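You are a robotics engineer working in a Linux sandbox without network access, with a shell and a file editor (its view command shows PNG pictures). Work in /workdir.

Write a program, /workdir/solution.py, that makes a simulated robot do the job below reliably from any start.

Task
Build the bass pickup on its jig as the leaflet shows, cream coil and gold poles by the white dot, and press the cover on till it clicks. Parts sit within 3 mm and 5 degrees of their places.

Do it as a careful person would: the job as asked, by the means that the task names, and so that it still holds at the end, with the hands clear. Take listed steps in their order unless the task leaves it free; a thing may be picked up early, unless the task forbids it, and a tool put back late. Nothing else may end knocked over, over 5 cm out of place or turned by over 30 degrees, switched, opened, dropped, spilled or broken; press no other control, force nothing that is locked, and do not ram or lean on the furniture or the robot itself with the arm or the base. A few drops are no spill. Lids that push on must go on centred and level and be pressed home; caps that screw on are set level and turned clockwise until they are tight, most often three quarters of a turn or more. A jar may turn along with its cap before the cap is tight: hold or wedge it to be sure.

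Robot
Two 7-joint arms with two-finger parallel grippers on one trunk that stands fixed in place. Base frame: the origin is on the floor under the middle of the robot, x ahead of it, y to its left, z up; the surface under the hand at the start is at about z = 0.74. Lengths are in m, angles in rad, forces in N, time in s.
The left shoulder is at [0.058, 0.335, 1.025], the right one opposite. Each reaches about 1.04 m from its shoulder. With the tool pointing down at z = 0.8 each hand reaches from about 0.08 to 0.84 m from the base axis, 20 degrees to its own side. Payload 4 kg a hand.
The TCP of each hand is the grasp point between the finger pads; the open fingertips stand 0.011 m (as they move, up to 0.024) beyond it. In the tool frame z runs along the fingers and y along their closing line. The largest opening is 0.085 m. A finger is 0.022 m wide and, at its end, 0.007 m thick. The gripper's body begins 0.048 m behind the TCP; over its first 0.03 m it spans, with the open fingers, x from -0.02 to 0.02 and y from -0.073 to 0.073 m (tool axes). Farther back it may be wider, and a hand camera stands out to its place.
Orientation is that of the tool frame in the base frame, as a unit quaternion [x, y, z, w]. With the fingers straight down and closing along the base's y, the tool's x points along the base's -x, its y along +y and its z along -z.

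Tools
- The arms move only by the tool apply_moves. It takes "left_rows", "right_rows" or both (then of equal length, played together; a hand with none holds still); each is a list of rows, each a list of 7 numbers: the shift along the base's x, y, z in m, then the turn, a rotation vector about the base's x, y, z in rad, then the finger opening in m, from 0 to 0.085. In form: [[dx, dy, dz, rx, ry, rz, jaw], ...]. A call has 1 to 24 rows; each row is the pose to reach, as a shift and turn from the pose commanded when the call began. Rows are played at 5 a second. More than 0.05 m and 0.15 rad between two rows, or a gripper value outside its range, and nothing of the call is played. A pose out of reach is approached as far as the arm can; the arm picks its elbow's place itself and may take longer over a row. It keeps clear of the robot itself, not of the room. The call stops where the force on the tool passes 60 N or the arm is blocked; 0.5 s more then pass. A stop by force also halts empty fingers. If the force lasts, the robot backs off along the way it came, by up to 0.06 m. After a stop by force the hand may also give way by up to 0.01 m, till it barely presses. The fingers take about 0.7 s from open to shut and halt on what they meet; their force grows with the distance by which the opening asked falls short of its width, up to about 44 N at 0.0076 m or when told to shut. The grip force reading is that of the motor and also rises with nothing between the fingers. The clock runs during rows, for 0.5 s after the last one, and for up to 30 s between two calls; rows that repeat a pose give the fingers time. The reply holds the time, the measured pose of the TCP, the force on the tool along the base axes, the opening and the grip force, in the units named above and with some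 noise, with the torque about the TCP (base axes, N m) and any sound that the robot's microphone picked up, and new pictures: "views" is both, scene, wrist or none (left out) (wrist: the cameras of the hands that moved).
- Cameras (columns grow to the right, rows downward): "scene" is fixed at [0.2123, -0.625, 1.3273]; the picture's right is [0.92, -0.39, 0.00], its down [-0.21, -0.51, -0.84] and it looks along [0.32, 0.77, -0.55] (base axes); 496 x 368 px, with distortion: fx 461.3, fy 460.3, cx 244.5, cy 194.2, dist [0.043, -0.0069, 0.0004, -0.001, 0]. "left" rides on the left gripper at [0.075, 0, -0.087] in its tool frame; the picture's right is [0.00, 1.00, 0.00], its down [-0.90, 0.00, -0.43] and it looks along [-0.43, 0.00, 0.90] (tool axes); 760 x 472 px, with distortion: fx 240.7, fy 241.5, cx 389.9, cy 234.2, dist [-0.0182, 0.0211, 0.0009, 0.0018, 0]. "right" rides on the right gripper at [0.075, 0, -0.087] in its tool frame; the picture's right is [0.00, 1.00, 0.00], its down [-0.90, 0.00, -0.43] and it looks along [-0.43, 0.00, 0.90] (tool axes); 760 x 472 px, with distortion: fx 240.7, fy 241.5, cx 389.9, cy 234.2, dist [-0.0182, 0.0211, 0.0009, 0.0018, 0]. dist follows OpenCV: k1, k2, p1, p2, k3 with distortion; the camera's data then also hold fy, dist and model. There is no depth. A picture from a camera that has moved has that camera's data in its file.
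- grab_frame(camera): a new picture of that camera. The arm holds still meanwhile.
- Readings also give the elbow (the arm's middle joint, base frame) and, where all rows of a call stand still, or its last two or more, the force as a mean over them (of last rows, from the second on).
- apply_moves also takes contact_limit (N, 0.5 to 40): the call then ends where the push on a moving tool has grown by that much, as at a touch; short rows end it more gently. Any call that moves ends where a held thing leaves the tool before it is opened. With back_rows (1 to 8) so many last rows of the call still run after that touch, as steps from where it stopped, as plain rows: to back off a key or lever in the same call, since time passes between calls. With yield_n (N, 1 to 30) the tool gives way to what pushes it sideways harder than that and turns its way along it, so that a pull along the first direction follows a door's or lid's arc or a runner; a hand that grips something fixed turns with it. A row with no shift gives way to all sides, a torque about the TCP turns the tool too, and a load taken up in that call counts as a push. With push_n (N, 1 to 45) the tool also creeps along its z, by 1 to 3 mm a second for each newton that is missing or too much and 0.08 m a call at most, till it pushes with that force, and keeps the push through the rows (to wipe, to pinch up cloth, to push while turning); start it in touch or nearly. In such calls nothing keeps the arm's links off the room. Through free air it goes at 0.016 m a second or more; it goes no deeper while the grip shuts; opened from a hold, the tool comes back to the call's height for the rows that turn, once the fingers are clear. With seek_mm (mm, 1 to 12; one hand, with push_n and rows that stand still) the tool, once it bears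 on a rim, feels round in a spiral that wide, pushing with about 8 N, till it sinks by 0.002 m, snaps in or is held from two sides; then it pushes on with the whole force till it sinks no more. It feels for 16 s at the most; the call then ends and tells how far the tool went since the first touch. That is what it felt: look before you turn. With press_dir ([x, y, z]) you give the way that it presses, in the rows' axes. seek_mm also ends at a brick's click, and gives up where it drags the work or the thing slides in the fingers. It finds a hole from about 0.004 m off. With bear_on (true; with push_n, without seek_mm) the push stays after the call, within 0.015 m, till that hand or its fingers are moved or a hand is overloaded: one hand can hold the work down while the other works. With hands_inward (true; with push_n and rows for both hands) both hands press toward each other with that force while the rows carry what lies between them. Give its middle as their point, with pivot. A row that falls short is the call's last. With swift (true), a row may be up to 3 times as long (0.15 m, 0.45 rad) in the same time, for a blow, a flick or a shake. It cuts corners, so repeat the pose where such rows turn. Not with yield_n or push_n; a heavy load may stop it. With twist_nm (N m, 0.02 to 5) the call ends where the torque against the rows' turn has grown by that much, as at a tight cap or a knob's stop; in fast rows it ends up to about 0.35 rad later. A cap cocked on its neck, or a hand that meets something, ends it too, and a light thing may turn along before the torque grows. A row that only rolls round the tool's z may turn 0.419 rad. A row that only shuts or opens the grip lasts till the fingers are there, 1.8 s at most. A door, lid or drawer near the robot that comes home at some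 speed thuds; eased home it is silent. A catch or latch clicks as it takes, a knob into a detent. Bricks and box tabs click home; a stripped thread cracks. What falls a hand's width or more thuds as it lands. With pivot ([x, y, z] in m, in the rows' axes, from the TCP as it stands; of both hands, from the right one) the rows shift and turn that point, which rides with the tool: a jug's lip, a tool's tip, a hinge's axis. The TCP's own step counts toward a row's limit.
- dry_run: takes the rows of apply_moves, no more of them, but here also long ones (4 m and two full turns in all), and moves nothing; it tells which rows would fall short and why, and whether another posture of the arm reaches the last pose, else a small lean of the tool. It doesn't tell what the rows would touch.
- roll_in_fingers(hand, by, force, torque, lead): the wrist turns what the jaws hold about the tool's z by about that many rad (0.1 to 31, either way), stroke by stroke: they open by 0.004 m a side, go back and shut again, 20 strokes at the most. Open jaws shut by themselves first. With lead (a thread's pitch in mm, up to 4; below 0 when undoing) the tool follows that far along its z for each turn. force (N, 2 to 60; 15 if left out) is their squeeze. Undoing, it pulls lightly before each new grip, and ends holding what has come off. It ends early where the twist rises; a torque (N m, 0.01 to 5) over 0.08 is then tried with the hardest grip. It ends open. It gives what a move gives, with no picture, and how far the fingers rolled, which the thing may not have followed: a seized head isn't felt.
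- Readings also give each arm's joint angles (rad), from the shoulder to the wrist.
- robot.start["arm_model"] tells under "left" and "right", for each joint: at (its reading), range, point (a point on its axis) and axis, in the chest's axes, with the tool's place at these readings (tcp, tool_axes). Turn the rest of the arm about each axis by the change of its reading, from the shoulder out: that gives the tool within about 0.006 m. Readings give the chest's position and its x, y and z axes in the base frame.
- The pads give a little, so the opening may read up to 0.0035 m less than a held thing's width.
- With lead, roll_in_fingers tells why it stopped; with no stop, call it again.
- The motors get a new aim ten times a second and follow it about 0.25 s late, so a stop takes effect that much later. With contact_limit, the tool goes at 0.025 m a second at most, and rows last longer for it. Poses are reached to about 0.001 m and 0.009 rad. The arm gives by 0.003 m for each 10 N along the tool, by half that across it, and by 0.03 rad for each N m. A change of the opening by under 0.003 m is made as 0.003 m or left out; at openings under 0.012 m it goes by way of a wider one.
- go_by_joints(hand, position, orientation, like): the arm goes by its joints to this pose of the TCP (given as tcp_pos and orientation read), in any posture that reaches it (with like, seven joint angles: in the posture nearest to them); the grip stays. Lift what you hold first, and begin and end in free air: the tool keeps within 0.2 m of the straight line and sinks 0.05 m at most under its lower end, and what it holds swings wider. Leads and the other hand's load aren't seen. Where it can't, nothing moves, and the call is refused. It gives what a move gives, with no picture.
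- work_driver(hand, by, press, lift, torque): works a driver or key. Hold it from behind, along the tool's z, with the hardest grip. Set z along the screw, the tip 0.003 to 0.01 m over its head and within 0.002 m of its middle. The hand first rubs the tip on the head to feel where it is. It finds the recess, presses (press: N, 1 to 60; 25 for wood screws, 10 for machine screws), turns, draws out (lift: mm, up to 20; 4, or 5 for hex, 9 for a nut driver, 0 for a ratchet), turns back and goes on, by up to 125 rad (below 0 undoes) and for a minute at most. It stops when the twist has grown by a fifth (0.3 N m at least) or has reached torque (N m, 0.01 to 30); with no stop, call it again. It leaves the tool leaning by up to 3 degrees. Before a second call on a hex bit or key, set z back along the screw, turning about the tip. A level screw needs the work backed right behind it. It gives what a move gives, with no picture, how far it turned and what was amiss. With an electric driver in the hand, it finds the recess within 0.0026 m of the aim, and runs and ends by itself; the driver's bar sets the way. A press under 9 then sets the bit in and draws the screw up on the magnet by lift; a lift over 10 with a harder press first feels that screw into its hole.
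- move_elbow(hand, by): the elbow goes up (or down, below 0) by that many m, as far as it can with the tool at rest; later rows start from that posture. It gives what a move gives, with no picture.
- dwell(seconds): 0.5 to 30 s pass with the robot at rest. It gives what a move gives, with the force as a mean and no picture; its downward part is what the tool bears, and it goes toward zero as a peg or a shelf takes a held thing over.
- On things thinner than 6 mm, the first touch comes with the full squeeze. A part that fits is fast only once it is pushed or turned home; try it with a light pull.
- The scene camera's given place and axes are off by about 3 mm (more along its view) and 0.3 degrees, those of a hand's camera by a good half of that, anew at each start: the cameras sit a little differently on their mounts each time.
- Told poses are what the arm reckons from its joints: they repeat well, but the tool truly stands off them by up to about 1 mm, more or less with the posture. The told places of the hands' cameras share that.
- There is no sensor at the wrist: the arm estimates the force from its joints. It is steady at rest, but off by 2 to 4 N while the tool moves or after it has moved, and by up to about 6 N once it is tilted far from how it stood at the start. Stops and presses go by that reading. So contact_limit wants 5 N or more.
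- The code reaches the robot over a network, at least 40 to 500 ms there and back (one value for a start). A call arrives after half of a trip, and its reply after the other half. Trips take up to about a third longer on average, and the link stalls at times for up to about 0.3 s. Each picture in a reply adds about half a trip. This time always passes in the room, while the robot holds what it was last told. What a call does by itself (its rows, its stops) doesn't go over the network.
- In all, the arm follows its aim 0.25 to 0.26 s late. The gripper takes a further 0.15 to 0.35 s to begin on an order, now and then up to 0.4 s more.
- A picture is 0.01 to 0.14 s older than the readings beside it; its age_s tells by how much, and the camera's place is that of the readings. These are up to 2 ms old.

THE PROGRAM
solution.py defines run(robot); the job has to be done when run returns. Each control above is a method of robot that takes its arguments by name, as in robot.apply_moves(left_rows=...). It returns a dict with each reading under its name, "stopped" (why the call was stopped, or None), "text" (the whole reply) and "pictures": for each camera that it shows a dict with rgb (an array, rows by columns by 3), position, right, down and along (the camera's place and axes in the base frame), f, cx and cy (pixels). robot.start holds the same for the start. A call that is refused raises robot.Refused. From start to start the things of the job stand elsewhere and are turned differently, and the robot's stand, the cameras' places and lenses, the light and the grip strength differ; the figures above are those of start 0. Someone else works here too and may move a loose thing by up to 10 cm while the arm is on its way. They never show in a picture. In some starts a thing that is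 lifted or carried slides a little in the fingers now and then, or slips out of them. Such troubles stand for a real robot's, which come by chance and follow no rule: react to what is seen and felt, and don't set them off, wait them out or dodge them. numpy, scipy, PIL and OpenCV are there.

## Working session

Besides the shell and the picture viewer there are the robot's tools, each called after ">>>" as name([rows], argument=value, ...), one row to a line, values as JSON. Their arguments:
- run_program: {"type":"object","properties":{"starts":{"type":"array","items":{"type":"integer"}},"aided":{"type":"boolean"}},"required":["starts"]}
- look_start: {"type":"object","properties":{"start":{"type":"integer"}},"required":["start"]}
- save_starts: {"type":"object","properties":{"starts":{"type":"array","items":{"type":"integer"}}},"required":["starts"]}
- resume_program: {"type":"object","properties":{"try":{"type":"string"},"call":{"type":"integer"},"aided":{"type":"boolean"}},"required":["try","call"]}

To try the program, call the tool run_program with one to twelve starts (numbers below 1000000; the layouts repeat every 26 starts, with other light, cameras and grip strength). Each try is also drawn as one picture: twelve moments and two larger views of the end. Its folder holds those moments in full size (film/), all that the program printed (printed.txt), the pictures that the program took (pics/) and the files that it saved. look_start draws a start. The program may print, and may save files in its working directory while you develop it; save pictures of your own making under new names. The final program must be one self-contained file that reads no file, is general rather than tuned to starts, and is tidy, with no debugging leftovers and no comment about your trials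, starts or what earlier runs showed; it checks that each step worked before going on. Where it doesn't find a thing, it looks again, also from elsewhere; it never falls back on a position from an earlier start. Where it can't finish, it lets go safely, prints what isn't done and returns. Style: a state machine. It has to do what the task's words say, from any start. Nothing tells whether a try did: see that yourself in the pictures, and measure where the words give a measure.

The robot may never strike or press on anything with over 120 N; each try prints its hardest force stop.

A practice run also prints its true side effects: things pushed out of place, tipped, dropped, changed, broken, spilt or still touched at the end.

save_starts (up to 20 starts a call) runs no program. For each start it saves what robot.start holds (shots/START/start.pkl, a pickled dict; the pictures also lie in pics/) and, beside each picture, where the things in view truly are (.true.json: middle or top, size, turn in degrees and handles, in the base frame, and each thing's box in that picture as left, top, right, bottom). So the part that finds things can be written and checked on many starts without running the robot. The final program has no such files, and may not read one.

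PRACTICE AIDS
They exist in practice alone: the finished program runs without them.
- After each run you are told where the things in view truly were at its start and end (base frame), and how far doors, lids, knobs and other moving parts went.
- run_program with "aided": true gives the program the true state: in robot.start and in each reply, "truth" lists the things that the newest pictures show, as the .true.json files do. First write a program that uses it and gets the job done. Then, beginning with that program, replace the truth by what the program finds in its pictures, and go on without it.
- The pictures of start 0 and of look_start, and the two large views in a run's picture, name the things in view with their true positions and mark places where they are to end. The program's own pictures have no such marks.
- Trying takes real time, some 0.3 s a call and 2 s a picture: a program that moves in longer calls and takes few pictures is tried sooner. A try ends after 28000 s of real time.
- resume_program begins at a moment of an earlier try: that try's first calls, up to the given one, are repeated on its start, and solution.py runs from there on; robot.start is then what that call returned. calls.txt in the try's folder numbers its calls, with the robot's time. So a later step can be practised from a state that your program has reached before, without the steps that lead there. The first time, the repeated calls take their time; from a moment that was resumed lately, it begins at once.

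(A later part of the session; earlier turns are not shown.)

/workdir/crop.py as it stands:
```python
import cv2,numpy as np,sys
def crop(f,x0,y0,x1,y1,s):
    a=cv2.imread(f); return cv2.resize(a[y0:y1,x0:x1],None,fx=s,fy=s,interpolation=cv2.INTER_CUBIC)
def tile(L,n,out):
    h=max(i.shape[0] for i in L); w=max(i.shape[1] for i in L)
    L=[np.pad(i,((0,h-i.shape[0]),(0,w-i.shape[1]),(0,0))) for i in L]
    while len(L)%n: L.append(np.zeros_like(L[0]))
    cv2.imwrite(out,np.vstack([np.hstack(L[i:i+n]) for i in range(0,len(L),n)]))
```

```bash
cd /workdir && cat p4_arm.py p5_bench.py p6_plan.py
```

```text
# --------------------------------------------------------------------------------------
# Arms
# --------------------------------------------------------------------------------------

OPEN = 0.085
WRIST_REACH = 0.733
WRIST_TO_TCP = 0.3095
ELBOW_OUT = [-0.2, 0.5, -0.5, 1.5, 0.25, 1.2, 2.0]


class Hand:
    """One arm: its readings, the pose that it was last told, and its moves."""

    def __init__(self, robot, name):
        start = robot.start
        self.robot, self.name = robot, name
        self.side = 1 if name == "left" else -1
        self.bias, self.heard = np.zeros(3), []
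        self.read(start)
        self.aim, self.jaw = self.tool, min(self.width, OPEN)
        self.shoulder = (start["chest position"]
                         + np.dot(start["arm_model"][name]["point"][1], start["chest axes"]))
        self.told_mount = self.mount = inverse(self.tool) @ camera_pose(start["pictures"][name])

    def read(self, reply):
        self.reply = reply
        turn = Rotation.from_quat(reply[self.name + "_orientation"]).as_rotvec()
        self.tool = pose(reply[self.name + "_tcp_pos"] + self.bias, turn)
        self.width = reply[self.name + "_width"]
        self.force = np.array(reply[self.name + "_ft_force"])  # DEV
        self.heard += [str(reply["heard"])] if reply.get("heard") else []

    def correct(self, bias):
        """From now on, takes the tool to stand this far from where the arm reckons it."""
        self.bias = self.bias + bias
        self.tool, self.aim = shifted(self.tool, bias), shifted(self.aim, bias)

    @property
    def holding(self):
        return self.width > self.jaw + 2 * MM

    def wrist(self, tool):
        """The wrist's place as seen from the shoulder."""
        return tool[:3, 3] - WRIST_TO_TCP * tool[:3, 2] - self.shoulder

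    def angles(self, tool):
        """Yaw, lean and twist of a pose. The last joint cannot pass the twist 0."""
        yaw, lean = tool_angles(tool)
        heading = np.arctan2(*self.wrist(tool)[1::-1])
        twist = wrapped(self.side * (yaw - heading) - 140 * DEG) + 140 * DEG
        return heading + self.side * twist, lean, twist

    def strain(self, tool):
        """How awkward a pose is for this arm: 0 if easy, infinite if out of reach."""
        slack, twist = WRIST_REACH - np.linalg.norm(self.wrist(tool)), self.angles(tool)[2] / DEG
        if slack < 0 or not 10 < twist < 270 or self.wrist(tool)[0] < 0.15:
            return np.inf
        return (np.interp(slack, (0, 0.02, 0.06, 0.3), (4, 1, 0.3, 0))
                + np.interp(twist, (10, 35, 120, 220, 270), (2, 0.3, 0, 0.3, 2)))

    def pulled_in(self, tool):
        """The pose, drawn toward the shoulder as far as an easy reach needs."""
        wrist = self.wrist(tool)
        room = np.sqrt((WRIST_REACH - 0.015) ** 2 - wrist[2] ** 2)
        return shifted(tool, (*(wrist[:2] * min(0, room / np.linalg.norm(wrist[:2]) - 1)), 0))

    def path(self, goals, step=0.045, start=None):
        """Poses from the present aim through the goals, no farther apart than a row allows."""
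        poses, start = [], self.aim if start is None else start
        for goal, stride in zip(goals, np.broadcast_to(step, len(goals))):
            (yaw0, lean0, _), (yaw1, lean1, _) = self.angles(start), self.angles(goal)
            shift = goal[:3, 3] - start[:3, 3]
            angle = np.hypot(yaw1 - yaw0, np.linalg.norm(lean1 - lean0)) * (
                1 + 0.4 * max(np.linalg.norm(lean0), np.linalg.norm(lean1)))
            count = max(1, int(np.ceil(max(np.linalg.norm(shift) / stride, angle / 0.13))))
            poses += [tool_pose(start[:3, 3] + share * shift, yaw0 + share * (yaw1 - yaw0),
                                lean0 + share * (lean1 - lean0))
                      for share in np.arange(1, count + 1) / count]
            start = goal
        return poses

    def rows(self, poses):
        return {self.name + "_rows": [[*map(float, each[:3, 3] - self.aim[:3, 3]),
                                       *map(float, turn_of(each @ inverse(self.aim))), self.jaw]
                                      for each in poses]}

    def follow(self, reply, poses):
        """Takes in the reply to a call that played these poses; tells whether it got through."""
        self.read(reply)
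        if not reply["stopped"] and close(self.tool, poses[-1], 4 * MM, 0.03):
            self.aim = poses[-1]
            return True
        line = poses[-1][:3, 3] - self.aim[:3, 3]
        share = (self.tool[:3, 3] - self.aim[:3, 3]) @ line / max(line @ line, 1e-10)
        self.aim = shifted(self.aim, np.clip(share, 0, 1) * line)
        if not close(self.tool, self.aim, 2 * MM, 0.02):
            self.aim = self.tool
        return False

    def move(self, *goals, jaw=None, step=0.045, look=False, **options):
        """Goes through the goals in straight lines; tells whether it got to the last one."""
        if jaw is not None:
            self.jaw = float(np.clip(jaw, 0, OPEN))
        poses = self.path(goals or [self.aim], step)
        poses += poses[-1:] * look
        while poses:
            batch, poses = poses[:24], poses[24:]
            shown = {"views": "wrist"} if look and not poses else {}
            if not self.follow(self.robot.apply_moves(**self.rows(batch), **shown, **options), batch):
                return False
        return True

    def view(self):
        """The picture of the last move, or a new one."""
        pictures = self.reply.get("pictures") or {}
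        if self.name not in pictures:
            pictures = self.robot.grab_frame(camera=self.name)["pictures"]
        return View(pictures[self.name], self)

    def look(self, *goals, **options):
        self.move(*goals, look=True, **options)
        return self.view()

    def route(self, goal, height):
        """The corners of a way to the goal that crosses the table at this height or above."""
        return [raised(end, max(0, height - end[2, 3])) for end in (self.aim, goal)] + [goal]

    def lower(self, height, slow=6 * MM, limit=7):
        """Goes straight down to a height, the last stretch slowly, or until it touches something.

        Gives how far above that height it ended."""
        goal = raised(self.aim, height - self.aim[2, 3])
        self.move(raised(goal, min(slow, self.aim[2, 3] - height)), goal,
                  step=(5 * MM, 1.5 * MM), contact_limit=limit)
        return self.tool[2, 3] - height

    def reaches(self, goals):
        """Whether the robot finds every pose on this way in reach."""
        poses = self.path(goals)
        poses = poses[::-1][::len(poses) // 24 + 1][::-1]
        try:
            return "fall short" not in self.robot.dry_run(**self.rows(poses))["text"]
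        except self.robot.Refused:
            return False

    def untangle(self, goal):
        """Brings an arm that is wound the other way round into its usual posture at the goal."""
        if abs(self.reply[self.name + "_joint angles"][6] + self.angles(self.tool)[2] - np.pi) > 1.6:
            self.read(self.robot.go_by_joints(
                hand=self.name, position=(goal[:3, 3] - self.bias).tolist(), like=ELBOW_OUT,
                orientation=Rotation.from_matrix(goal[:3, :3]).as_quat().tolist()))
            self.aim = self.tool


def look_together(hands, goals):
    """Moves both hands at once and takes a picture with each."""
    paths = [hand.path([goal]) for hand, goal in zip(hands, goals)]
    count = max(map(len, paths)) + 1
    paths = [path + path[-1:] * (count - len(path)) for path in paths]
    for first in range(0, count, 24):
        batches = [path[first:first + 24] for path in paths]
        reply = hands[0].robot.apply_moves(views="wrist" if first + 24 >= count else "none",
                                           **hands[0].rows(batches[0]), **hands[1].rows(batches[1]))
        if not all([hand.follow(reply, batch) for hand, batch in zip(hands, batches)]):
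            break
    return [hand.view() for hand in hands]


# --------------------------------------------------------------------------------------
# The table and what lies on it
# --------------------------------------------------------------------------------------

LEAFLET_SLOPE = 1.45
FOREIGN_HEIGHT = 55 * MM


def disc(radius, cell):
    size = 2 * int(round(radius / cell)) + 1
    return cv2.getStructuringElement(cv2.MORPH_ELLIPSE, (size, size))


def inland(mask, cell):
    """For each cell of a mask: how far it lies from the mask's border."""
    return cv2.distanceTransform(mask.astype(np.uint8), cv2.DIST_L2, 5) * cell


class Bench:
    """The table's height and bounds, the jig, the parts built on it and the loose things."""

    def __init__(self):
        self.floor = 0.74
        self.jig, self.built, self.loose = None, [], []
        self.coarse, self.fine = (Plan((0.2, -0.55), (1.0, 0.55), cell * MM) for cell in (2, 1))
        self.table = self.foreign = None

    @property
    def things(self):
        return [self.jig] + self.built + self.loose

    def take_stock(self, views, wanted, doubted):
        """Finds the table's bounds, the pole holder and the wanted parts."""
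        self.loose = []
        for shape in (HOLDER, COVER, PLATE, CREAM, BLACK, BAR):
            if shape is HOLDER or shape in wanted:
                thing = find_block(views, self.coarse, shape, self.floor, self.things)
                self.loose += [thing] if thing else []
        self.find_bounds(views)
        self.find_poles(views, wanted, doubted)

    def find_bounds(self, views):
        """Takes the plain grey area round the jig as the table, and all else as in the way."""
        plan, hulls = self.coarse, [thing.corners(3 * MM) for thing in self.things]

        def layers(view, pixels):
            tones, bare = sample(view.tones, pixels), sample(view.mask_without(hulls, view.clear), pixels)
            return np.dstack([np.ones_like(bare), bare, likeness(tones, TABLE_COLOUR) * bare,
                              tones * bare[..., None]])

        blend = plan.blend(views, self.floor, layers)
        seen, hidden = blend[..., 0] > 0.6, blend[..., 1] < 0.15
        grey, tones = np.split(blend[..., 2:] / np.maximum(blend[..., 1:2], 0.02), [1], axis=2)
        steps = cv2.morphologyEx(tones[..., 0], cv2.MORPH_GRADIENT, disc(4 * MM, plan.cell))
        plain = (seen & ((grey[..., 0] > 0.6) & (steps < 0.2) | hidden)).astype(np.uint8)
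        for thing in self.things:
            plan.cover(plain, thing.corners(10 * MM), 1)
        _, patches = cv2.connectedComponents(cv2.morphologyEx(plain, cv2.MORPH_OPEN, disc(10 * MM, plan.cell)))
        table = patches == patches[tuple(plan.cells(self.jig.middle).astype(int)[::-1])]
        _, patches, sizes, _ = cv2.connectedComponentsWithStats((~table).astype(np.uint8))
        table |= sizes[patches, cv2.CC_STAT_AREA] * plan.cell ** 2 < 0.08 ** 2
        table = cv2.erode(cv2.dilate(table.astype(np.uint8), disc(24 * MM, plan.cell)), disc(20 * MM, plan.cell))
        foreign = (table == 0) & (seen | (plan.xy[..., 0] > self.jig.middle[0]))
        tinted = foreign & seen & (abs(tones[..., 1:]).max(2) > 0.3)
        tinted = cv2.morphologyEx(tinted.astype(np.uint8), cv2.MORPH_OPEN, disc(6 * MM, plan.cell))
        heights = np.maximum(np.minimum(LEAFLET_SLOPE * inland(foreign, plan.cell), 0.3), tinted * FOREIGN_HEIGHT)
        size = self.fine.xy.shape[1::-1]
        self.table, self.foreign = cv2.resize(table, size), cv2.resize(heights.astype(np.float32), size)

    def find_poles(self, views, wanted, doubted):
        """Looks for upright poles on the table first, then for those that lie or rest on things."""
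        plan, blocks = self.fine, self.things
        bare = self.table.copy()
        for thing in blocks:
            plan.cover(bare, thing.corners(2 * MM), 0)
        searches = [standing_poles(views, plan, self.floor, bare, False)]
        for thing in blocks:
            if thing.shape is BAR:
                on_top = np.zeros_like(bare)
                plan.cover(on_top, thing.corners(11 * MM), 1)
                searches.append(standing_poles(views, plan, self.floor + BAR.size[2], on_top, True))
        searches.append(lying_poles(views, plan, self.floor, bare))
        for search in searches:
            missing = {metal: wanted.count(metal) - len(self.parts(metal)) for metal in (GOLD, SILVER)}
            if not any(missing.values()):
                return
            for merit, pole in sorted(search, key=lambda find: -find[0]):
                apart = all(np.linalg.norm(pole.middle - other.middle) > 9 * MM for other in self.loose
                            if isinstance(other.shape, Pole))
                merit -= 0.08 * sum(np.linalg.norm(pole.middle - point) < 5 * MM for point in doubted)
                if merit > 0.33 and apart and missing[pole.shape]:
                    missing[pole.shape] -= 1
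                    self.loose.append(pole)

    def parts(self, shape):
        return [thing for thing in self.loose if thing.shape is shape]

    def heights(self, without=None):
        """For each cell: how high the things other than this one stand above the table."""
        heights = np.zeros_like(self.foreign)
        solids = [solid for thing in self.things if thing is not without for solid in thing.solids]
        for solid in sorted(solids, key=lambda solid: solid[:, 2].max()):
            self.fine.cover(heights, solid, float(solid[:, 2].max() - self.floor))
        return np.maximum(heights, self.foreign)

    def on_jig(self):
        """The loose parts that lie on the jig."""
        return [thing for thing in self.loose if thing.shape is not HOLDER
                and self.jig.distance(thing.middle) == 0 and thing.middle[2] > self.floor + JIG.size[2]]

    def neighbours(self, part, reach):
        """The other loose parts whose middle lies within reach of this one, the nearest first."""
        others = [thing for thing in self.loose if thing is not part and thing.shape is not HOLDER
                  and min(part.distance(thing.middle), thing.distance(part.middle)) < reach]
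        return sorted(others, key=lambda thing: part.distance(thing.middle))

    def riders(self, part):
        """The loose parts that rest on this one."""
        return [thing for thing in self.neighbours(part, 8 * MM)
                if thing.corners()[:, 2].min() > part.corners()[:, 2].min() + MM]


# --------------------------------------------------------------------------------------
# Grasps
# --------------------------------------------------------------------------------------

@dataclass
class Grip:
    """How a part is held: its width there, the fingertips' height above its foot, how far
    along it the fingers may be for fitting it, and how much narrower the jaws are told to go."""
    width: float
    tips: float
    slide: float
    squeeze: float


GRIPS = {PLATE: Grip(*millimetres(45, 2.8, 8, 7)), BAR: Grip(*millimetres(12, 1.3, 3, 5)),
         CREAM: Grip(*millimetres(22, 4, 12, 5)), BLACK: Grip(*millimetres(22, 7, 12, 5)),
         GOLD: Grip(*millimetres(9.5, 13, 0, 7)), SILVER: Grip(*millimetres(9.5, 13, 0, 7)),
         COVER: Grip(*millimetres(50, 8, 8, 5))}
PAD_HALF = 11 * MM
PITCHES = np.array((0, -8, 8, -16, 16, -26, 26)) * DEG
ROLLS = np.array((0, -3, 3, -6, 6)) * DEG


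@dataclass
class Grasp:
    """A way to take a thing, and where to set it down if it cannot go straight to the jig."""
    hand: Hand
    thing: Thing
    tool: np.ndarray
    opening: float
    fits: bool
    cost: float
    spot: np.ndarray = None

    @property
    def width(self):
        return width_of(self.thing)


def width_of(thing):
    """The width of a thing between the jaws."""
    if thing.on_its_side and not isinstance(thing.shape, Pole):
        return thing.shape.size[2]
    return GRIPS[thing.shape].width


def in_jaws(thing, tool):
    """The thing in the tool frame once the jaws have centred and squared it."""
    place = inverse(tool) @ thing.place
    middle = carry(place, (0, 0, thing.shape.size[2] / 2)) * (1, 0, 1)
    across = np.array([0.0, 1.0, 0.0])
    main = place[:3, 2 if isinstance(thing.shape, Pole) else 0] * (1, 0, 1)
    main /= np.linalg.norm(main)
    if isinstance(thing.shape, Pole):
        place[:3, :3] = np.column_stack([np.cross(across, main), across, main])
    else:
        side = np.cross(main, across) if thing.on_its_side else across
        side = side * np.sign(side @ place[:3, 1])
        place[:3, :3] = np.column_stack([main, side, np.cross(main, side)])
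    place[:3, 3] = middle - place[:3, 2] * thing.shape.size[2] / 2
    return Thing(thing.shape, place)


def skin(low, high, spacing):
    """Points all over a box."""
    axes = [np.linspace(a, b, int(np.ceil((b - a) / spacing)) + 1) for a, b in zip(low, high)]
    points = np.array(list(product(*axes)))
    return points[((points == low) | (points == high)).any(1)]


@cache
def hand_points(opening, width):
    """Points all over the hand, in the tool frame, as it shuts from an opening to a width."""
    fingers = []
    for jaw in (opening, (opening + width) / 2, width):
        gap, tip = jaw / 2 / MM, tip_length(jaw) / MM
        fingers += [skin((-11, gap, tip - 38), (11, gap + 7, tip), 4),
                    skin((-9, gap + 7, tip - 38), (9, gap + 14, tip - 11), 6),
                    skin((-20, gap, -50), (20, gap + 35, tip - 38), 12)]
    fingers = np.vstack(fingers)
    body = [skin((-22, -75, -80), (22, 75, -46), 12), skin((0, -48, -160), (102, 48, -63), 16),
            skin((-72, -45, -160), (0, 45, -88), 16), skin((-60, -60, -380), (60, 60, -140), 40)]
    return np.vstack([fingers, fingers * (1, -1, 1)] + body) * MM


def lifted_clear(tool, width, floor):
    """The pose raised so that the fingertips stay above the surface."""
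    half = width / 2 + 7 * MM
    tips = carry(tool, box((-PAD_HALF, -half, 0), (PAD_HALF, half, tip_length(width))))
    return raised(tool, max(0, floor + 1.2 * MM - tips[:, 2].min()))


def grasp_pose(frame, width, tips, slide=0.0, pitch=0.0, roll=0.0):
    """The tool over a frame, its jaws across the frame's x and its fingertips at this height."""
    return (frame @ pose((slide, 0, tips), (roll, pitch, 0)) @ POINTING_DOWN
            @ pose((0, 0, -tip_length(width))))


def block_grasps(thing):
    """Tool poses on a flat part: each with its cost and whether the part can be fitted so."""
    grip, width, size = GRIPS[thing.shape], width_of(thing), thing.shape.size
    frame, tips, top = thing.place, grip.tips, 7.5 * MM if thing.shape is PLATE else size[2]
    if thing.on_its_side:
        frame = frame @ pose((0, 0, size[2] / 2), (-np.sign(frame[2, 1]) * np.pi / 2, 0, 0))
        frame, tips, top = frame @ pose((0, 0, -size[1] / 2)), size[1] / 2, size[1]
    level = tilt_of(thing.place) < 2 * DEG
    far = min(size[0], 80 * MM) / 2 - 8 * MM
    slides = np.unique(np.outer((-1, 1), (0, grip.slide, 0.7 * far, far)))
    for end, slide, pitch, roll, height in product((np.eye(4), HALF_TURN), slides, PITCHES, ROLLS,
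                                                   (tips, top - 2.5 * MM)):
        tool = grasp_pose(frame @ end, width, height, slide, pitch, roll)
        yield (lifted_clear(tool, width, thing.corners()[:, 2].min()),
               abs(slide) * 100 + abs(pitch) * 6 + abs(roll) * 40 + 5 * (height != tips),
               level and abs(slide) <= grip.slide and not (pitch or roll) and height == tips)


def standing_grasps(thing):
    grip, upright = GRIPS[thing.shape], tilt_of(thing.place) < 2 * DEG
    for yaw, pitch, slide in product(np.arange(24) * 15 * DEG, PITCHES, millimetres(0, -6, 6)):
        yield (grasp_pose(thing.place @ flat(0, 0, 0, yaw), grip.width, grip.tips, slide, pitch),
               abs(pitch) * 6 + abs(slide) * 300, upright and not pitch)


def lying_grasps(thing):
    """Steeply pitched grasps, from which a pole can be stood up, and plain ones to shift it."""
    width, axis = width_of(thing), thing.place[:3, 2]
    foot = thing.middle[2] - POLE_RADIUS
    for end in (0, np.pi):
        frame = flat(*thing.middle[:2], foot, np.arctan2(axis[1], axis[0]) + end)
        for slide, tips in product(millimetres(0, -8, 8, -15, 15), millimetres(1.2, 3.6)):
            yield grasp_pose(frame, width, tips, slide), 10 + abs(slide) * 100 + tips * 1000, False
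        for pitch in (-35 * DEG, 55 * DEG):
            corner = min(2 * PAD_HALF * np.cos(pitch) + 2 * MM, 19 * MM)
            slide = -np.sign(pitch) * (POLE_LENGTH / 2 - corner + PAD_HALF * np.cos(pitch))
            yield lifted_clear(grasp_pose(frame, width, 0, slide, pitch), width, foot), 0, False


class Surroundings:
    """What a hand has to keep clear of while it handles one thing."""
    GAPS, COSTS = millimetres(7, 4, 2, 1), (0, 1, 4, 10)

    def __init__(self, bench, thing=None):
        self.bench, self.heights = bench, bench.heights(without=thing)
        self.grown = [cv2.dilate(self.heights, disc(gap, bench.fine.cell)) for gap in self.GAPS]

    def cost(self, points):
        """The less room the points have, the higher; infinite if they would touch."""
        cells = self.bench.fine.cells(points)[None]
        above = points[:, 2] - self.bench.floor - 0.4 * MM
        return next((cost for cost, heights in zip(self.COSTS, self.grown)
                     if (sample(heights, cells, cv2.INTER_NEAREST)[0] < above).all()), np.inf)


def seat_pose(hand, held, seat):
    """The tool pose that puts a held part on its seat, the way round that suits the arm."""
    return min((seat @ turn @ inverse(held.place) for turn in (np.eye(4), HALF_TURN)),
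               key=lambda tool: abs(hand.angles(tool)[2] - 140 * DEG))


def grasps_of(around, hands, thing, seat):
    """All feasible grasps of a thing, the cheapest first; with no seat, it is only to be moved."""
    if isinstance(thing.shape, Pole):
        poses = lying_grasps(thing) if thing.on_its_side else standing_grasps(thing)
    else:
        poses = block_grasps(thing)
    width, grasps, detour = width_of(thing), [], 9
    onward = {hand: detour if seat is None else hand.strain(seat_pose(
        hand, Thing(thing.shape, inverse(grasp_pose(np.eye(4), width, 25 * MM))), seat)) for hand in hands}
    for (tool, cost, fits), hand in product(poses, hands):
        fits = fits and onward[hand] < detour
        cost += hand.strain(tool) + (onward[hand] if fits else detour)
        for margin, extra in ((14 * MM, 0), (7 * MM, 1.5)):
            if cost < np.inf:
                total = cost + extra + around.cost(carry(tool, hand_points(width + margin, width)))
                if total < np.inf:
                    grasps.append(Grasp(hand, thing, tool, width + margin, fits, total))
    return sorted(grasps, key=lambda grasp: grasp.cost)


def rest_pose(held, on_its_side):
    """How a held thing is to be let go at the origin so that it comes to rest the right way up."""
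    if not on_its_side:
        return np.eye(4)
    if not isinstance(held.shape, Pole):
        tipped = pose(turn=(-np.sign(held.place[2, 1]) * 52 * DEG, 0, 0))
        return raised(tipped, -Thing(held.shape, tipped).corners()[:, 2].min())
    if abs(held.place[2, 2]) < 0.3:
        return lying_pose(0, 0, 0, 0) @ flat(0, 0, 0, np.pi * (held.place[2, 0] < 0))
    return np.eye(4) if held.place[2, 2] < 0 else pose((0, 0, POLE_LENGTH), (np.pi, 0, 0))


def free_spot(around, hands, hand, thing, held, shunned):
    """A tool pose that sets a thing down on a clear part of the table, in easy reach."""
    bench, plan, width = around.bench, around.bench.fine, width_of(thing)
    room = inland((around.heights == 0) & (bench.table > 0), plan.cell) - thing.shape.size[0] / 2
    handy = bench.jig.middle[:2] * (1, 0.5) - (0.14, 0)
    rating = np.interp(room, (0, 0.015, 0.045), (1000, 3, 0)) + 15 * np.linalg.norm(plan.xy - handy, axis=2)
    for point in [thing.middle] + shunned:
        rating += 10 * (np.linalg.norm(plan.xy - point[:2], axis=2) < 0.04)
    best, found = np.inf, None
    for cell, yaw in product(plan.peaks(-rating.astype(np.float32), 20 * MM, -30, 8), np.arange(24) * 15 * DEG):
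        laid = Thing(thing.shape, flat(*plan.xy[cell], bench.floor, yaw) @ rest_pose(held, thing.on_its_side))
        tool = lifted_clear(laid.place @ inverse(held.place), width, bench.floor)
        cost = rating[cell] + hand.strain(tool)
        if cost < best:
            cost += around.cost(carry(tool, hand_points(width + 14 * MM, width)))
            if laid.on_its_side and isinstance(thing.shape, Pole):
                cost += min(other.strain(next_tool) + extra + around.cost(
                    carry(next_tool, hand_points(width + 14 * MM, width)))
                    for (next_tool, extra, _), other in product(lying_grasps(laid), hands))
            if cost < best:
                best, found = cost, tool
    return found
```

```bash
cd /workdir && cat p7_job.py; cat mk.sh dev_log.py dv.py
```

```text
# --------------------------------------------------------------------------------------
# The job
# --------------------------------------------------------------------------------------

@dataclass(eq=False)
class Step:
    """A step of the leaflet. The heights are those of the part's foot above its seat."""
    shape: Shape
    seat: np.ndarray        # on the jig's top, with the white dot toward +y
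    base: Shape             # the part that locates it
    entry: float            # where it first meets its guides
    guided: float           # below this, the guides hold it
    release: float          # where it is let go
    play: float             # how far off it may be and still find its guides


STEPS = ([Step(PLATE, millimetres(0, 0, 0), JIG, *millimetres(8, 3, -1, 1.3)),
          Step(BAR, millimetres(0, 0, 1.5), PLATE, *millimetres(4, 1.6, -0.5, 1.0)),
          Step(CREAM, millimetres(0, 11.3, 7.5), PLATE, *millimetres(10, 6, -0.5, 1.0)),
          Step(BLACK, millimetres(0, -11.3, 7.5), PLATE, *millimetres(10, 7.8, 6, 1.0))]
         + [Step(metal, np.array([x, side * ROW_OFFSET, 1.5 * MM]), coil, *millimetres(19, 15, 10, 1.1))
            for metal, coil, side in ((GOLD, CREAM, 1), (SILVER, BLACK, -1)) for x in HOLE_ROW]
         + [Step(COVER, millimetres(0, 0, 1.5), PLATE, *millimetres(22, 9, 1, 0.8))])
NUDGES = [(0, 0), (0, 0), (0, 1), (0, -1), (1, 0), (-1, 0), (1.2, 1.2), (-1.2, -1.2), (1.2, -1.2), (-1.2, 1.2)]
TRAVEL_HEIGHT = 0.115
HOVER = 0.04
SETBACKS_ALLOWED = 14


class GiveUp(Exception):
    """The job cannot be carried on."""


class Builder:
    """The state machine: each state is a method that returns the next state.

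    prepare > calibrate > take_stock > choose > inspect > pick > align > insert > check > choose ...
    A part that cannot go straight to its seat goes pick > set_down > choose. One that is missing
    or has fallen leads through recover or survey to take_stock. The last check leads to press.
    """

    def __init__(self, robot):
        self.robot = robot
        self.hands = [Hand(robot, name) for name in ("left", "right")]
        self.bench = Bench()
        self.views, self.scans = [], 0
        self.grasp = self.held = self.goal = None
        self.setbacks, self.barred, self.doubted = 0, [], []
        self.tapped = self.clicked = False

    def run(self):
        state = self.prepare
        try:
            while state:
                state = state()
        except (GiveUp, self.robot.Refused) as reason:
            self.give_up(reason)

    # ---- helpers -------------------------------------------------------------------

    @property
    def step(self):
        return STEPS[min(len(self.bench.built), len(STEPS) - 1)]

    @property
    def hand(self):
        return self.grasp.hand

    def setback(self, what):
        print(f"{self.step.shape.name}: {what}")
        self.setbacks += 1
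        if self.setbacks > SETBACKS_ALLOWED:
            raise GiveUp(what)

    def seat(self):
        """Where the present part's foot has to go, following the part that locates it."""
        step, top = self.step, self.bench.jig.place @ pose((0, 0, JIG.size[2]))
        seat = top @ pose(step.seat)
        for earlier, thing in zip(STEPS, self.bench.built):
            if thing.shape is step.base:
                seat = thing.place @ pose(step.seat - earlier.seat)
        return flat(*seat[:2, 3], top[2, 3] + step.seat[2], yaw_of(seat))

    def seen_jig(self, views, hidden=()):
        """What carries a pose of the bench to where these views show it, by the jig's marks."""
        place = self.bench.jig.place
        return refine(views, JIG_MARKS, place, freedom(1, 1, 0.3, yaw=0.3), hidden, (3, 2, 1.25)) @ inverse(place)

    def way(self, hand, goal):
        return hand.route(goal, self.bench.floor + TRAVEL_HEIGHT)

    def park_pose(self, hand):
        return tool_pose((0.36, hand.side * 0.45, self.bench.floor + 0.22), hand.side * 70 * DEG)

    def park(self, hand):
        for _ in range(3):
            if not close(hand.aim, self.park_pose(hand), 0.02, 0.2):
                hand.move(*self.way(hand, self.park_pose(hand)))

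    def make_room(self, hand):
        for other in self.hands:
            if other is not hand:
                self.park(other)

    def rise(self, hand, height):
        for _ in range(2):
            if hand.aim[2, 3] < height - MM:
                hand.move(raised(hand.aim, height - hand.aim[2, 3]))

    def scan(self, variant=0):
        """Pictures of the whole table; each variant takes them from other places."""
        views, height = [], self.bench.floor + 0.135
        for hand in self.hands:
            self.rise(hand, height)
            hand.untangle(self.park_pose(hand))
            hand.jaw = OPEN
        dx, dy, yaw = ((0, 0, 15), (-0.06, 0.07, 30), (-0.03, -0.07, 25))[variant % 3]
        columns = [(0.42 + dx, 0), (0.56 + dx, 0), (0.72 + dx, 0.2)]
        for ys, order in (((0.3, -0.1), columns), ((0.1, -0.3), columns[::-1])):
            for x, lean in order:
                views += look_together(self.hands, [
                    hand.pulled_in(tool_pose((x, y + dy, height), hand.side * yaw * DEG, (lean, 0)))
                    for hand, y in zip(self.hands, ys)])
        return views

    def look_over(self, hand, point, count):
        """Close pictures of a place from several sides."""
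        over = tool_pose((*point[:2], self.bench.floor + 0.095), hand.side * np.pi / 2)
        self.rise(hand, over[2, 3])
        return [hand.look(hand.pulled_in(over @ pose(offset)), jaw=OPEN)
                for offset in millimetres((-25, -20, 0), (-90, 30, 0), (-80, -55, 0), (-20, 55, 0))[:count]]

    def carry_to(self, goal, look=False):
        """Takes the held thing to a pose, no higher over the table than a clear way needs."""
        hand, around, size = self.hand, Surroundings(self.bench), self.held.shape.size
        points = np.vstack([hand_points(self.grasp.width, self.grasp.width),
                            carry(self.held.place, skin(size * (-0.5, -0.5, 0), size * (0.5, 0.5, 1), 6 * MM))])
        for height in self.bench.floor + np.arange(0.055, 0.2, 0.008):
            corners = hand.route(goal, height)
            poses = [corners[0]] + hand.path(corners[1:2], 0.01, corners[0])
            if all(around.cost(carry(raised(tool, -5 * MM), points)) == 0
                   and carry(tool, points)[:, 2].min() > self.bench.floor + POLE_LENGTH + 5 * MM for tool in poses):
                break
        return hand.move(*corners, step=0.03, look=look)

    def let_go(self, margin):
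        self.hand.move(jaw=max(self.hand.width, self.grasp.width) + margin)
        self.held = None

    # ---- states --------------------------------------------------------------------

    def prepare(self):
        """Looks for the jig."""
        self.views = self.scan(self.setbacks)
        self.bench.jig = find_jig(self.views, self.bench.coarse, self.bench.floor)
        if self.bench.jig is None:
            self.setback("the jig is not in sight")
            return self.prepare
        return self.calibrate

    def calibrate(self):
        """Each hand feels the jig's height and sets its camera by the jig's screws and dot."""
        bench, jigs = self.bench, []
        top = bench.jig.place @ pose((0, 0, JIG.size[2]))
        for hand in self.hands:
            self.make_room(hand)
            above = tool_pose(top[:3, 3] + (0, 0, 0.05), hand.side * np.pi / 2)
            hand.move(*self.way(hand, hand.pulled_in(above)), jaw=0.02)
            touched = hand.lower(top[2, 3] + 0.012, slow=0.022, limit=6) > 2 * MM
            jig = Thing(JIG, raised(bench.jig.place, hand.tool[2, 3] - tip_length(hand.width) - top[2, 3]))
            self.rise(hand, top[2, 3] + 0.055)
            views = [hand.look(hand.pulled_in(tool_pose(top[:3, 3] + (0, 0, height), hand.side * yaw * DEG)
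                                              @ pose((-0.055, 0, 0))), jaw=OPEN)
                     for yaw, height in ((15, 0.055), (90, 0.055), (180, 0.055), (90, 0.12))]
            if calibrate(hand, views, jig) < 0.7 or not touched:
                self.setback("the jig is not where it seemed to be")
                return self.prepare
            jigs.append(jig.place)
        middle = np.mean([place[:3, 3] for place in jigs], 0)
        bench.floor = middle[2]
        bench.jig.place = flat(*middle, yaw_of(jigs[0] + jigs[1]))
        for hand, place in zip(self.hands, jigs):
            hand.correct(middle - place[:3, 3])
            print(hand.name, "bias", np.round(hand.bias / MM, 1), bench.floor)  # DEV
        for view in self.views:
            view.tool = shifted(view.tool, view.hand.bias)
        return self.take_stock

    def survey(self):
        """Looks over the whole table again, from other places if the last look found nothing."""
        self.views += self.scan(self.scans)
        return self.take_stock

    def take_stock(self):
        self.bench.take_stock(self.views, [step.shape for step in STEPS[len(self.bench.built):]], self.doubted)
        self.scans += 1
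        return self.choose

    def plan(self, things, seat):
        """The best grasp of any of these things."""
        options = []
        for thing in things:
            around = Surroundings(self.bench, thing)
            grasps = [grasp for grasp in grasps_of(around, self.hands, thing, seat)
                      if not any(hand is grasp.hand and close(tool, grasp.tool, 8 * MM, 0.1)
                                 for hand, tool in self.barred)]
            options += [(grasp, around) for grasp in grasps[:12]]
        for grasp, around in sorted(options, key=lambda option: option[0].cost):
            if not grasp.fits:
                grasp.spot = free_spot(around, self.hands, grasp.hand, grasp.thing,
                                       in_jaws(grasp.thing, grasp.tool), self.doubted)
            if grasp.fits or grasp.spot is not None:
                return grasp
        return None

    def choose(self):
        """Picks the next thing to take: the step's part, or else whatever is in its way."""
        bench, shape = self.bench, self.step.shape
        parts = bench.parts(shape)
        strays = bench.on_jig()
        if strays:
            choices = [(strays, self.seat() if all(thing.shape is shape for thing in strays) else None)]
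        else:
            choices = [([part for part in parts if not bench.riders(part)], self.seat())]
            choices += [([thing], None) for part in parts
                        for thing in bench.riders(part) + bench.neighbours(part, 0.05)]
        grasp = next(filter(None, (self.plan(*choice) for choice in choices)), None)
        if grasp is None:
            self.setback("cannot be got at" if parts else "not in sight")
            return self.survey
        self.grasp, self.views, self.scans = grasp, [], 0
        return self.inspect

    def inspect(self):
        """Hovers over the thing, sees whether it is still there and measures its place."""
        grasp, hand, thing = self.grasp, self.hand, self.grasp.thing
        self.make_room(hand)
        way = self.way(hand, raised(grasp.tool, HOVER))
        onward = [] if grasp.fits else [way[-1], raised(grasp.spot, HOVER), grasp.spot]
        if not (hand.reaches(way + [grasp.tool] + onward) and hand.move(*way, jaw=grasp.opening, look=True)):
            self.setback("out of reach that way")
            self.barred.append((hand, grasp.tool))
            return self.choose
        views = [hand.view()]
        place = comb(views, thing.shape, thing.place, grid(thing.sliding(3, 0), thing.sliding(0.5, 0)))
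        place = refine(views, thing.shape, place, thing.sliding(2, 3))
        merit = support(views, thing.shape, place)
        print("inspect", np.round((place - thing.place)[:3, 3] / MM, 1), round(merit, 2))  # DEV
        if merit > (0.3 if isinstance(thing.shape, Pole) else 0.5):
            grasp.tool, thing.place = place @ inverse(thing.place) @ grasp.tool, place
        elif not any(np.linalg.norm(point - thing.middle) < 4 * MM for point in self.doubted):
            self.setback("not where it was")
            self.doubted.append(thing.middle)
            return self.survey
        return self.pick

    def pick(self):
        """Goes down, shuts the jaws and feels whether the thing is between them."""
        grasp, hand, thing = self.grasp, self.hand, self.grasp.thing
        hand.move(raised(grasp.tool, HOVER - 0.01))
        short = hand.lower(grasp.tool[2, 3], slow=4 * MM)
        if short < 2.5 * MM:
            hand.move(raised(hand.aim, 0.7 * MM * bool(hand.reply["stopped"])),
                      jaw=grasp.width - GRIPS[thing.shape].squeeze)
            print("pick short", round(short / MM, 1), "width", hand.width)  # DEV
            if hand.holding and abs(hand.width - grasp.width) < 6 * MM:
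                self.held = in_jaws(thing, hand.tool)
                self.bench.loose.remove(thing)
                return self.align if grasp.fits else self.set_down
            hand.move(jaw=grasp.opening)
        self.setback("the fingers did not get it")
        self.barred.append((hand, grasp.tool))
        self.doubted.append(thing.middle)
        return self.recover

    def set_down(self):
        """Puts the held thing on a clear part of the table, to be taken afresh."""
        grasp, hand, held = self.grasp, self.hand, self.held
        for _ in range(3):
            if grasp.spot is None:
                grasp.spot = free_spot(Surroundings(self.bench), self.hands, hand, grasp.thing, held, self.doubted)
            if grasp.spot is None:
                break
            spot, grasp.spot = grasp.spot, None
            arrived = self.carry_to(raised(spot, 0.022))
            short = hand.lower(spot[2, 3] - 3 * MM, slow=0.012) - 3 * MM if arrived and hand.holding else np.inf
            print("set down short", round(short / MM, 1))  # DEV
            if not hand.holding:
                self.setback("slipped out of the fingers")
                return self.recover
            laid = Thing(held.shape, hand.tool @ held.place)
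            if short < 9 * MM:
                self.let_go(14 * MM)
                hand.move(raised(hand.aim, HOVER))
                if laid.on_its_side:
                    laid.place = raised(laid.place, -short)
                else:
                    laid.place = flat(*laid.middle[:2], self.bench.floor, yaw_of(laid.place))
                self.bench.loose.append(laid)
                return self.choose
            self.doubted.append(laid.middle)
        raise GiveUp("there is no room to set it down")

    def align(self):
        """Carries the part over its seat and measures there how it sits in the fingers."""
        hand, step, held = self.hand, self.step, self.held
        arrived = self.carry_to(raised(seat_pose(hand, held, self.seat()), step.entry + 7 * MM), look=True)
        if not hand.holding:
            self.setback("slipped out of the fingers")
            return self.recover
        view = hand.view()
        seen = held_pose(view, held) if arrived else None
        if seen is None:
            self.setback("has shifted in the fingers" if arrived else "cannot be brought to its seat so")
            return self.set_down
        held.place = inverse(view.tool) @ seen
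        shown = self.seen_jig([view], [Thing(held.shape, seen).corners(2 * MM)])
        self.goal = seat_pose(hand, held, shown @ self.seat())
        return self.insert

    def insert(self):
        """Lowers the part by feel; where it lands on a rim, lifts it and tries a little aside."""
        hand, step = self.hand, self.step
        for nudge in NUDGES:
            goal = shifted(self.goal, carry(pose(turn=turn_of(self.seat())), (*nudge, 0)) * step.play)
            hand.move(raised(goal, step.entry + 3 * MM))
            height = hand.lower(goal[2, 3] + step.release, slow=0.03) + step.release
            print("insert", nudge, round(height / MM, 1), np.round((hand.tool - goal)[:2, 3] / MM, 1))  # DEV
            if not hand.holding:
                self.setback("slipped out of the fingers")
                return self.recover
            if height < step.guided:
                self.let_go(7 * MM)
                self.tapped = False
                return self.check
            hand.move(raised(hand.aim, 3 * MM))
        self.setback("does not go in")
        return self.set_down

    def recover(self):
        """After a miss or a fall: opens the hand and looks at the place from close by."""
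        hand, self.held = self.hand, None
        place = hand.tool[:3, 3]
        if self.bench.jig.distance(place) < 0.02:
            self.tapped = False
            return self.check
        self.views = self.look_over(hand, place, 3)
        return self.survey

    def check(self):
        """Sees whether the part sits on its seat."""
        step, seat = self.step, self.seat()
        self.views = self.look_over(self.hand, self.bench.jig.middle, 2)
        expected = self.seen_jig(self.views) @ seat
        offset = seated_offset(self.views, step.shape, expected)
        if offset is None:
            self.setback("is not on its seat")
            self.views = self.look_over(self.hand, self.bench.jig.middle, 4)
            return self.survey
        high = offset[2, 3] + abs(offset[2, :2]) @ step.shape.size[:2] / 2
        if high > (5 * MM if step.shape is COVER else 2.2 * MM):
            self.setback("stands proud")
            if not self.tapped:
                return self.tap
            self.bench.loose.append(Thing(step.shape, seat @ offset))
            self.grasp = self.plan(self.bench.loose[-1:], None) or self.grasp
            return self.inspect if self.grasp.thing is self.bench.loose[-1] else self.survey
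        self.bench.built.append(Thing(step.shape, seat @ flat(*offset[:2, 3], 0, yaw_of(offset))))
        self.setbacks, self.barred, self.doubted = 0, [], []
        return self.press if step.shape is COVER else self.choose

    def fingertips_on(self, opening, along=0.0):
        """Brings the fingertips down on the top of the present part until they touch it."""
        hand, shape = self.hand, self.step.shape
        tool = grasp_pose(np.eye(4), opening, shape.face, along)
        goal = seat_pose(hand, Thing(shape, inverse(tool)), self.seat())
        hand.move(*hand.route(raised(goal, self.step.entry + 4 * MM), goal[2, 3] + 0.03), jaw=opening)
        return hand.lower(goal[2, 3] - MM, slow=0.03, limit=10) - MM

    def tap(self):
        """Pushes a part that has caught on its way down."""
        self.fingertips_on(0.036 if self.step.shape is COVER else 0.0)
        self.tapped = True
        return self.check

    def press(self):
        """Presses on both long rims of the cover, harder each time, until it clicks."""
        hand = self.hand
        for along in millimetres(0, 25, -25, 0):
            self.fingertips_on(0.036, along)
            for force in (15, 25, 35, 45):
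                hand.move(*[hand.aim] * 4, push_n=force)
                hand.aim = hand.tool
                print("press", force, hand.tool[2, 3], hand.heard)  # DEV
                if any(word in sound for sound in hand.heard for word in ("snap", "click")):
                    self.clicked = True
                    break
            self.rise(hand, hand.aim[2, 3] + 0.01)
            views = self.look_over(hand, self.bench.jig.middle, 2)
            offset = seated_offset(views, COVER, self.seen_jig(views) @ self.seat())
            if self.clicked and offset is not None and offset[2, 3] < MM and tilt_of(offset) < 1.5 * DEG:
                return self.finish
        raise GiveUp("the cover does not click home")

    def finish(self):
        for hand in self.hands:
            self.park(hand)
        print("The pickup is built and its cover has clicked home.")
        return None

    def give_up(self, reason):
        """Lets go of whatever is held, where it rests on something, and tells what is left."""
        try:
            if self.held and self.hand.holding:
                self.hand.lower(self.bench.floor + tip_length(self.hand.width), slow=0.02)
                self.let_go(10 * MM)
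            for hand in self.hands:
                self.park(hand)
        except self.robot.Refused as refusal:
            print("The hands could not be withdrawn:", refusal)
        left = [step.shape.name for step in STEPS[len(self.bench.built):]]
        print(f"Stopped ({reason}). Not done:", ", ".join(left + ["pressing the cover home"]))


def run(robot):
    Builder(robot).run()
#!/bin/bash
cd /workdir
if [ "$1" = final ]; then cat p[1-8]_*.py | grep -v '# DEV$' > solution.py; else cat p[1-8]_*.py dev_log.py $1 > solution.py; fi
python -c "import ast;ast.parse(open('solution.py').read())"


import pickle as _pk
_LOG = []
TAG = ['']
_vinit = View.__init__
def _logged(self, picture, hand):
    _vinit(self, picture, hand)
    self.index = len(_LOG)
    _LOG.append(dict(tag=TAG[0], hand=hand.name, tool=hand.tool, width=hand.width, mount=hand.mount.copy(),
                     position=list(picture['position']), time=hand.reply.get('time'), truth=hand.reply.get('truth'), **_STATE))
    _pk.dump(_LOG, open('views.pkl', 'wb'))
View.__init__ = _logged
_STATE = {}
_B = []
def _wrap(name):
    f = getattr(Builder, name)
    def g(self):
        _B[:] = [self]
        TAG[0] = name
        b = self.bench
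        dump = lambda t: t and (t.shape.name, t.place.copy())
        _STATE.update(step=len(b.built), jig=dump(b.jig), built=[dump(t) for t in b.built], loose=[dump(t) for t in b.loose],
                      held=dump(self.held), thing=self.grasp and dump(self.grasp.thing), floor=b.floor)
        r = f(self)
        if name == 'take_stock':
            print('  stock', ' '.join(t.shape.name[:3] + str(np.round(t.middle * 1e3).astype(int).tolist()).replace(' ', '') + (f'/{tilt_of(t.place)/DEG:.0f}' if tilt_of(t.place) > .02 else '') for t in b.loose))
        if name == 'choose' and self.grasp and r == self.inspect:
            k = self.grasp; y, l, tw = k.hand.angles(k.tool)
            print(f'== [{len(b.built)}] v{len(_LOG)} t={max(h.reply["time"] for h in self.hands)}', k.thing.shape.name, np.round(k.thing.middle * 1e3), k.hand.name, f'twist {tw/DEG:.0f} lean', np.round(l / DEG), f'open {k.opening*1e3:.0f} fits {k.fits} cost {k.cost:.1f}', '' if k.spot is None else np.round(k.spot[:3, 3] * 1e3))
        return r
    g.__name__ = name
    setattr(Builder, name, g)
for _n in 'prepare calibrate survey take_stock choose inspect pick set_down align insert check press recover tap'.split():
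    _wrap(_n)
_follow = Hand.follow
def _f(self, reply, poses):
    ok = _follow(self, reply, poses)
    odd = [l for l in reply['text'].split('\n') if not l.startswith(('time', 'left_', 'right_', 'chest', 'truth')) and 'allow a turn' not in l]
    odd = [o for o in odd if 'changed by as much as was asked' not in o]
    if odd or (not ok and not reply['stopped']): print('   !', TAG[0], self.name, ok, [o[:200] for o in odd])
    return ok
Hand.follow = _f

_print = print
_lines = []
def print(*a, end='\n'):
    _lines.append(' '.join(map(str, a)) + end); open('log.txt', 'w').write(''.join(_lines))
np.set_printoptions(suppress=True, linewidth=200)

def run(robot):
    Builder(robot).run()
    _print(_lines[-1].strip()[:150], '| setbacks:', sum(l.split(':')[0] in [s.shape.name for s in STEPS] for l in _lines))
import sys,time
exec(''.join(open(f).read() for f in sorted(__import__('glob').glob('/workdir/p[1-8]_*.py'))))
S=sys.modules[__name__]
from dev_load import *
from crop import tile
SH={s.name:s for s in (JIG,HOLDER,PLATE,BAR,CREAM,BLACK,COVER,GOLD,SILVER)}
def load(d):
    H,V=load_run(S,glob.glob(f'/workdir/runs/{d}*')[0])
    for v in V:
        h=FakeHand(v.hand.name); h.mount=v.meta['mount']; h.told_mount=v.hand.told_mount; v.hand=h
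    return V
def show(v,items=(),box=(240,130,540,400),s=2):
    x0,y0,x1,y1=box
    im=cv2.resize(np.clip(v.rgb[y0:y1,x0:x1,::-1]*1.2,0,255).astype(np.uint8),None,fx=s,fy=s,interpolation=cv2.INTER_CUBIC)
    for k,(sh,pl) in enumerate(items):
        _,px,_=edges_in(v,sh,pl,v.clear)
        for u in px: cv2.circle(im,tuple(np.round(((u-(x0,y0)+.5)*s-.5)*8).astype(int)),6,((0,255,0),(255,0,255),(255,255,0))[k%3],-1,cv2.LINE_AA,3)
    cv2.putText(im,f'{v.tag} {v.meta["step"]} {v.hand.name[0]}',(4,16),0,.55,(255,255,255),1)
    return im
if __name__=='__main__':
    V=load(sys.argv[1]); idx=eval('np.r_['+sys.argv[2]+']'); s=float(sys.argv[3]) if len(sys.argv)>3 else 1.5
    bx=eval(sys.argv[4]) if len(sys.argv)>4 else (240,130,540,400)
    tile([show(V[i],s=s,box=bx) for i in idx],min(len(idx),int(1800/((bx[2]-bx[0])*s))),'/workdir/v/a.png')
```

```bash
cd /workdir && head -30 runs/013_start8/log.txt; ls runs/013_start1 runs/013_start1/pics | head -40
```

```text
left bias [-0.2  0.  -0.2] 0.73985
right bias [ 0.2 -0.   0.2] 0.73985
  stock pol[574,-80,747] cov[704,-117,750] bas[454,304,749] cre[616,326,746] bla[700,159,746] fer[542,237,743] sil[320,-39,751] gol[437,-212,751] gol[476,115,751] gol[553,-174,751] sil[381,136,751] sil[429,95,751] sil[730,-49,751]
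== [0] v20 t=67.4 base plate [454. 304. 749.] left twist 111 lean [-0. -0.] open 59 fits True cost 0.2 
inspect [-0.1 -0.3 -0. ] 0.86
pick short -0.4 width 0.0452
held [0.3 0.1 0.1] [0.  0.  0.1] 0.86
insert (0, 0) 0.1 [-0.3  0. ]
seated [-0.2  0.3 -1. ] [ 0.6 -0.8 -0.1] 0.86
== [1] v24 t=104.2 ferrite bar [542. 237. 743.] left twist 91 lean [-0.  0.] open 26 fits True cost 0.4 
inspect [-0.2 -0.3 -0. ] 0.81
pick short -0.1 width 0.012
held [ 1.7  0.1 -3. ] [-0.  -1.6  0. ] 0.85
insert (0, 0) -0.8 [-0.1 -0.2]
seated [-1.6  0.4  0.9] [ 0.6  2.3 -0. ] 0.91
ferrite bar: stands proud
seated [-1.4  0.4  1.2] [0.7 2.5 0.1] 0.91
ferrite bar: stands proud
inspect [-0.  -0.3  0. ] 0.9
pick short -0.3 width 0.012
set down short -1.0
== [1] v31 t=148.4 ferrite bar [454.  17. 743.] left twist 114 lean [0. 0.] open 26 fits True cost 0.3 
inspect [-0.1  0.2 -0. ] 0.91
pick short -0.5 width 0.012
held [ 1.2  0.1 -2.8] [ 0.  -1.8 -0.2] 0.88
insert (0, 0) -0.4 [-0.1 -0.2]
seated [-1.5  0.2  0.7] [0.9 2.3 0.4] 0.91
== [2] v35 t=167.3 cream coil [616. 326. 746.] left twist 89 lean [-0.  0.] open 36 fits True cost 0.5 
inspect [-0.2 -0.6 -0. ] 0.98
pick short 0.0 width 0.022
runs/013_start1:
calls.txt
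film
film.png
log.txt
pics
printed.txt
solution.py
views.pkl

runs/013_start1/pics:
000_left.json
000_left.png
000_right.json
000_right.png
000_scene.json
000_scene.png
001_left.json
001_left.png
001_right.json
001_right.png
002_left.json
002_left.png
002_right.json
002_right.png
003_left.json
003_left.png
003_right.json
003_right.png
005_left.json
005_left.png
005_right.json
005_right.png
006_left.json
006_left.png
006_right.json
006_right.png
007_left.json
007_left.png
007_right.json
```

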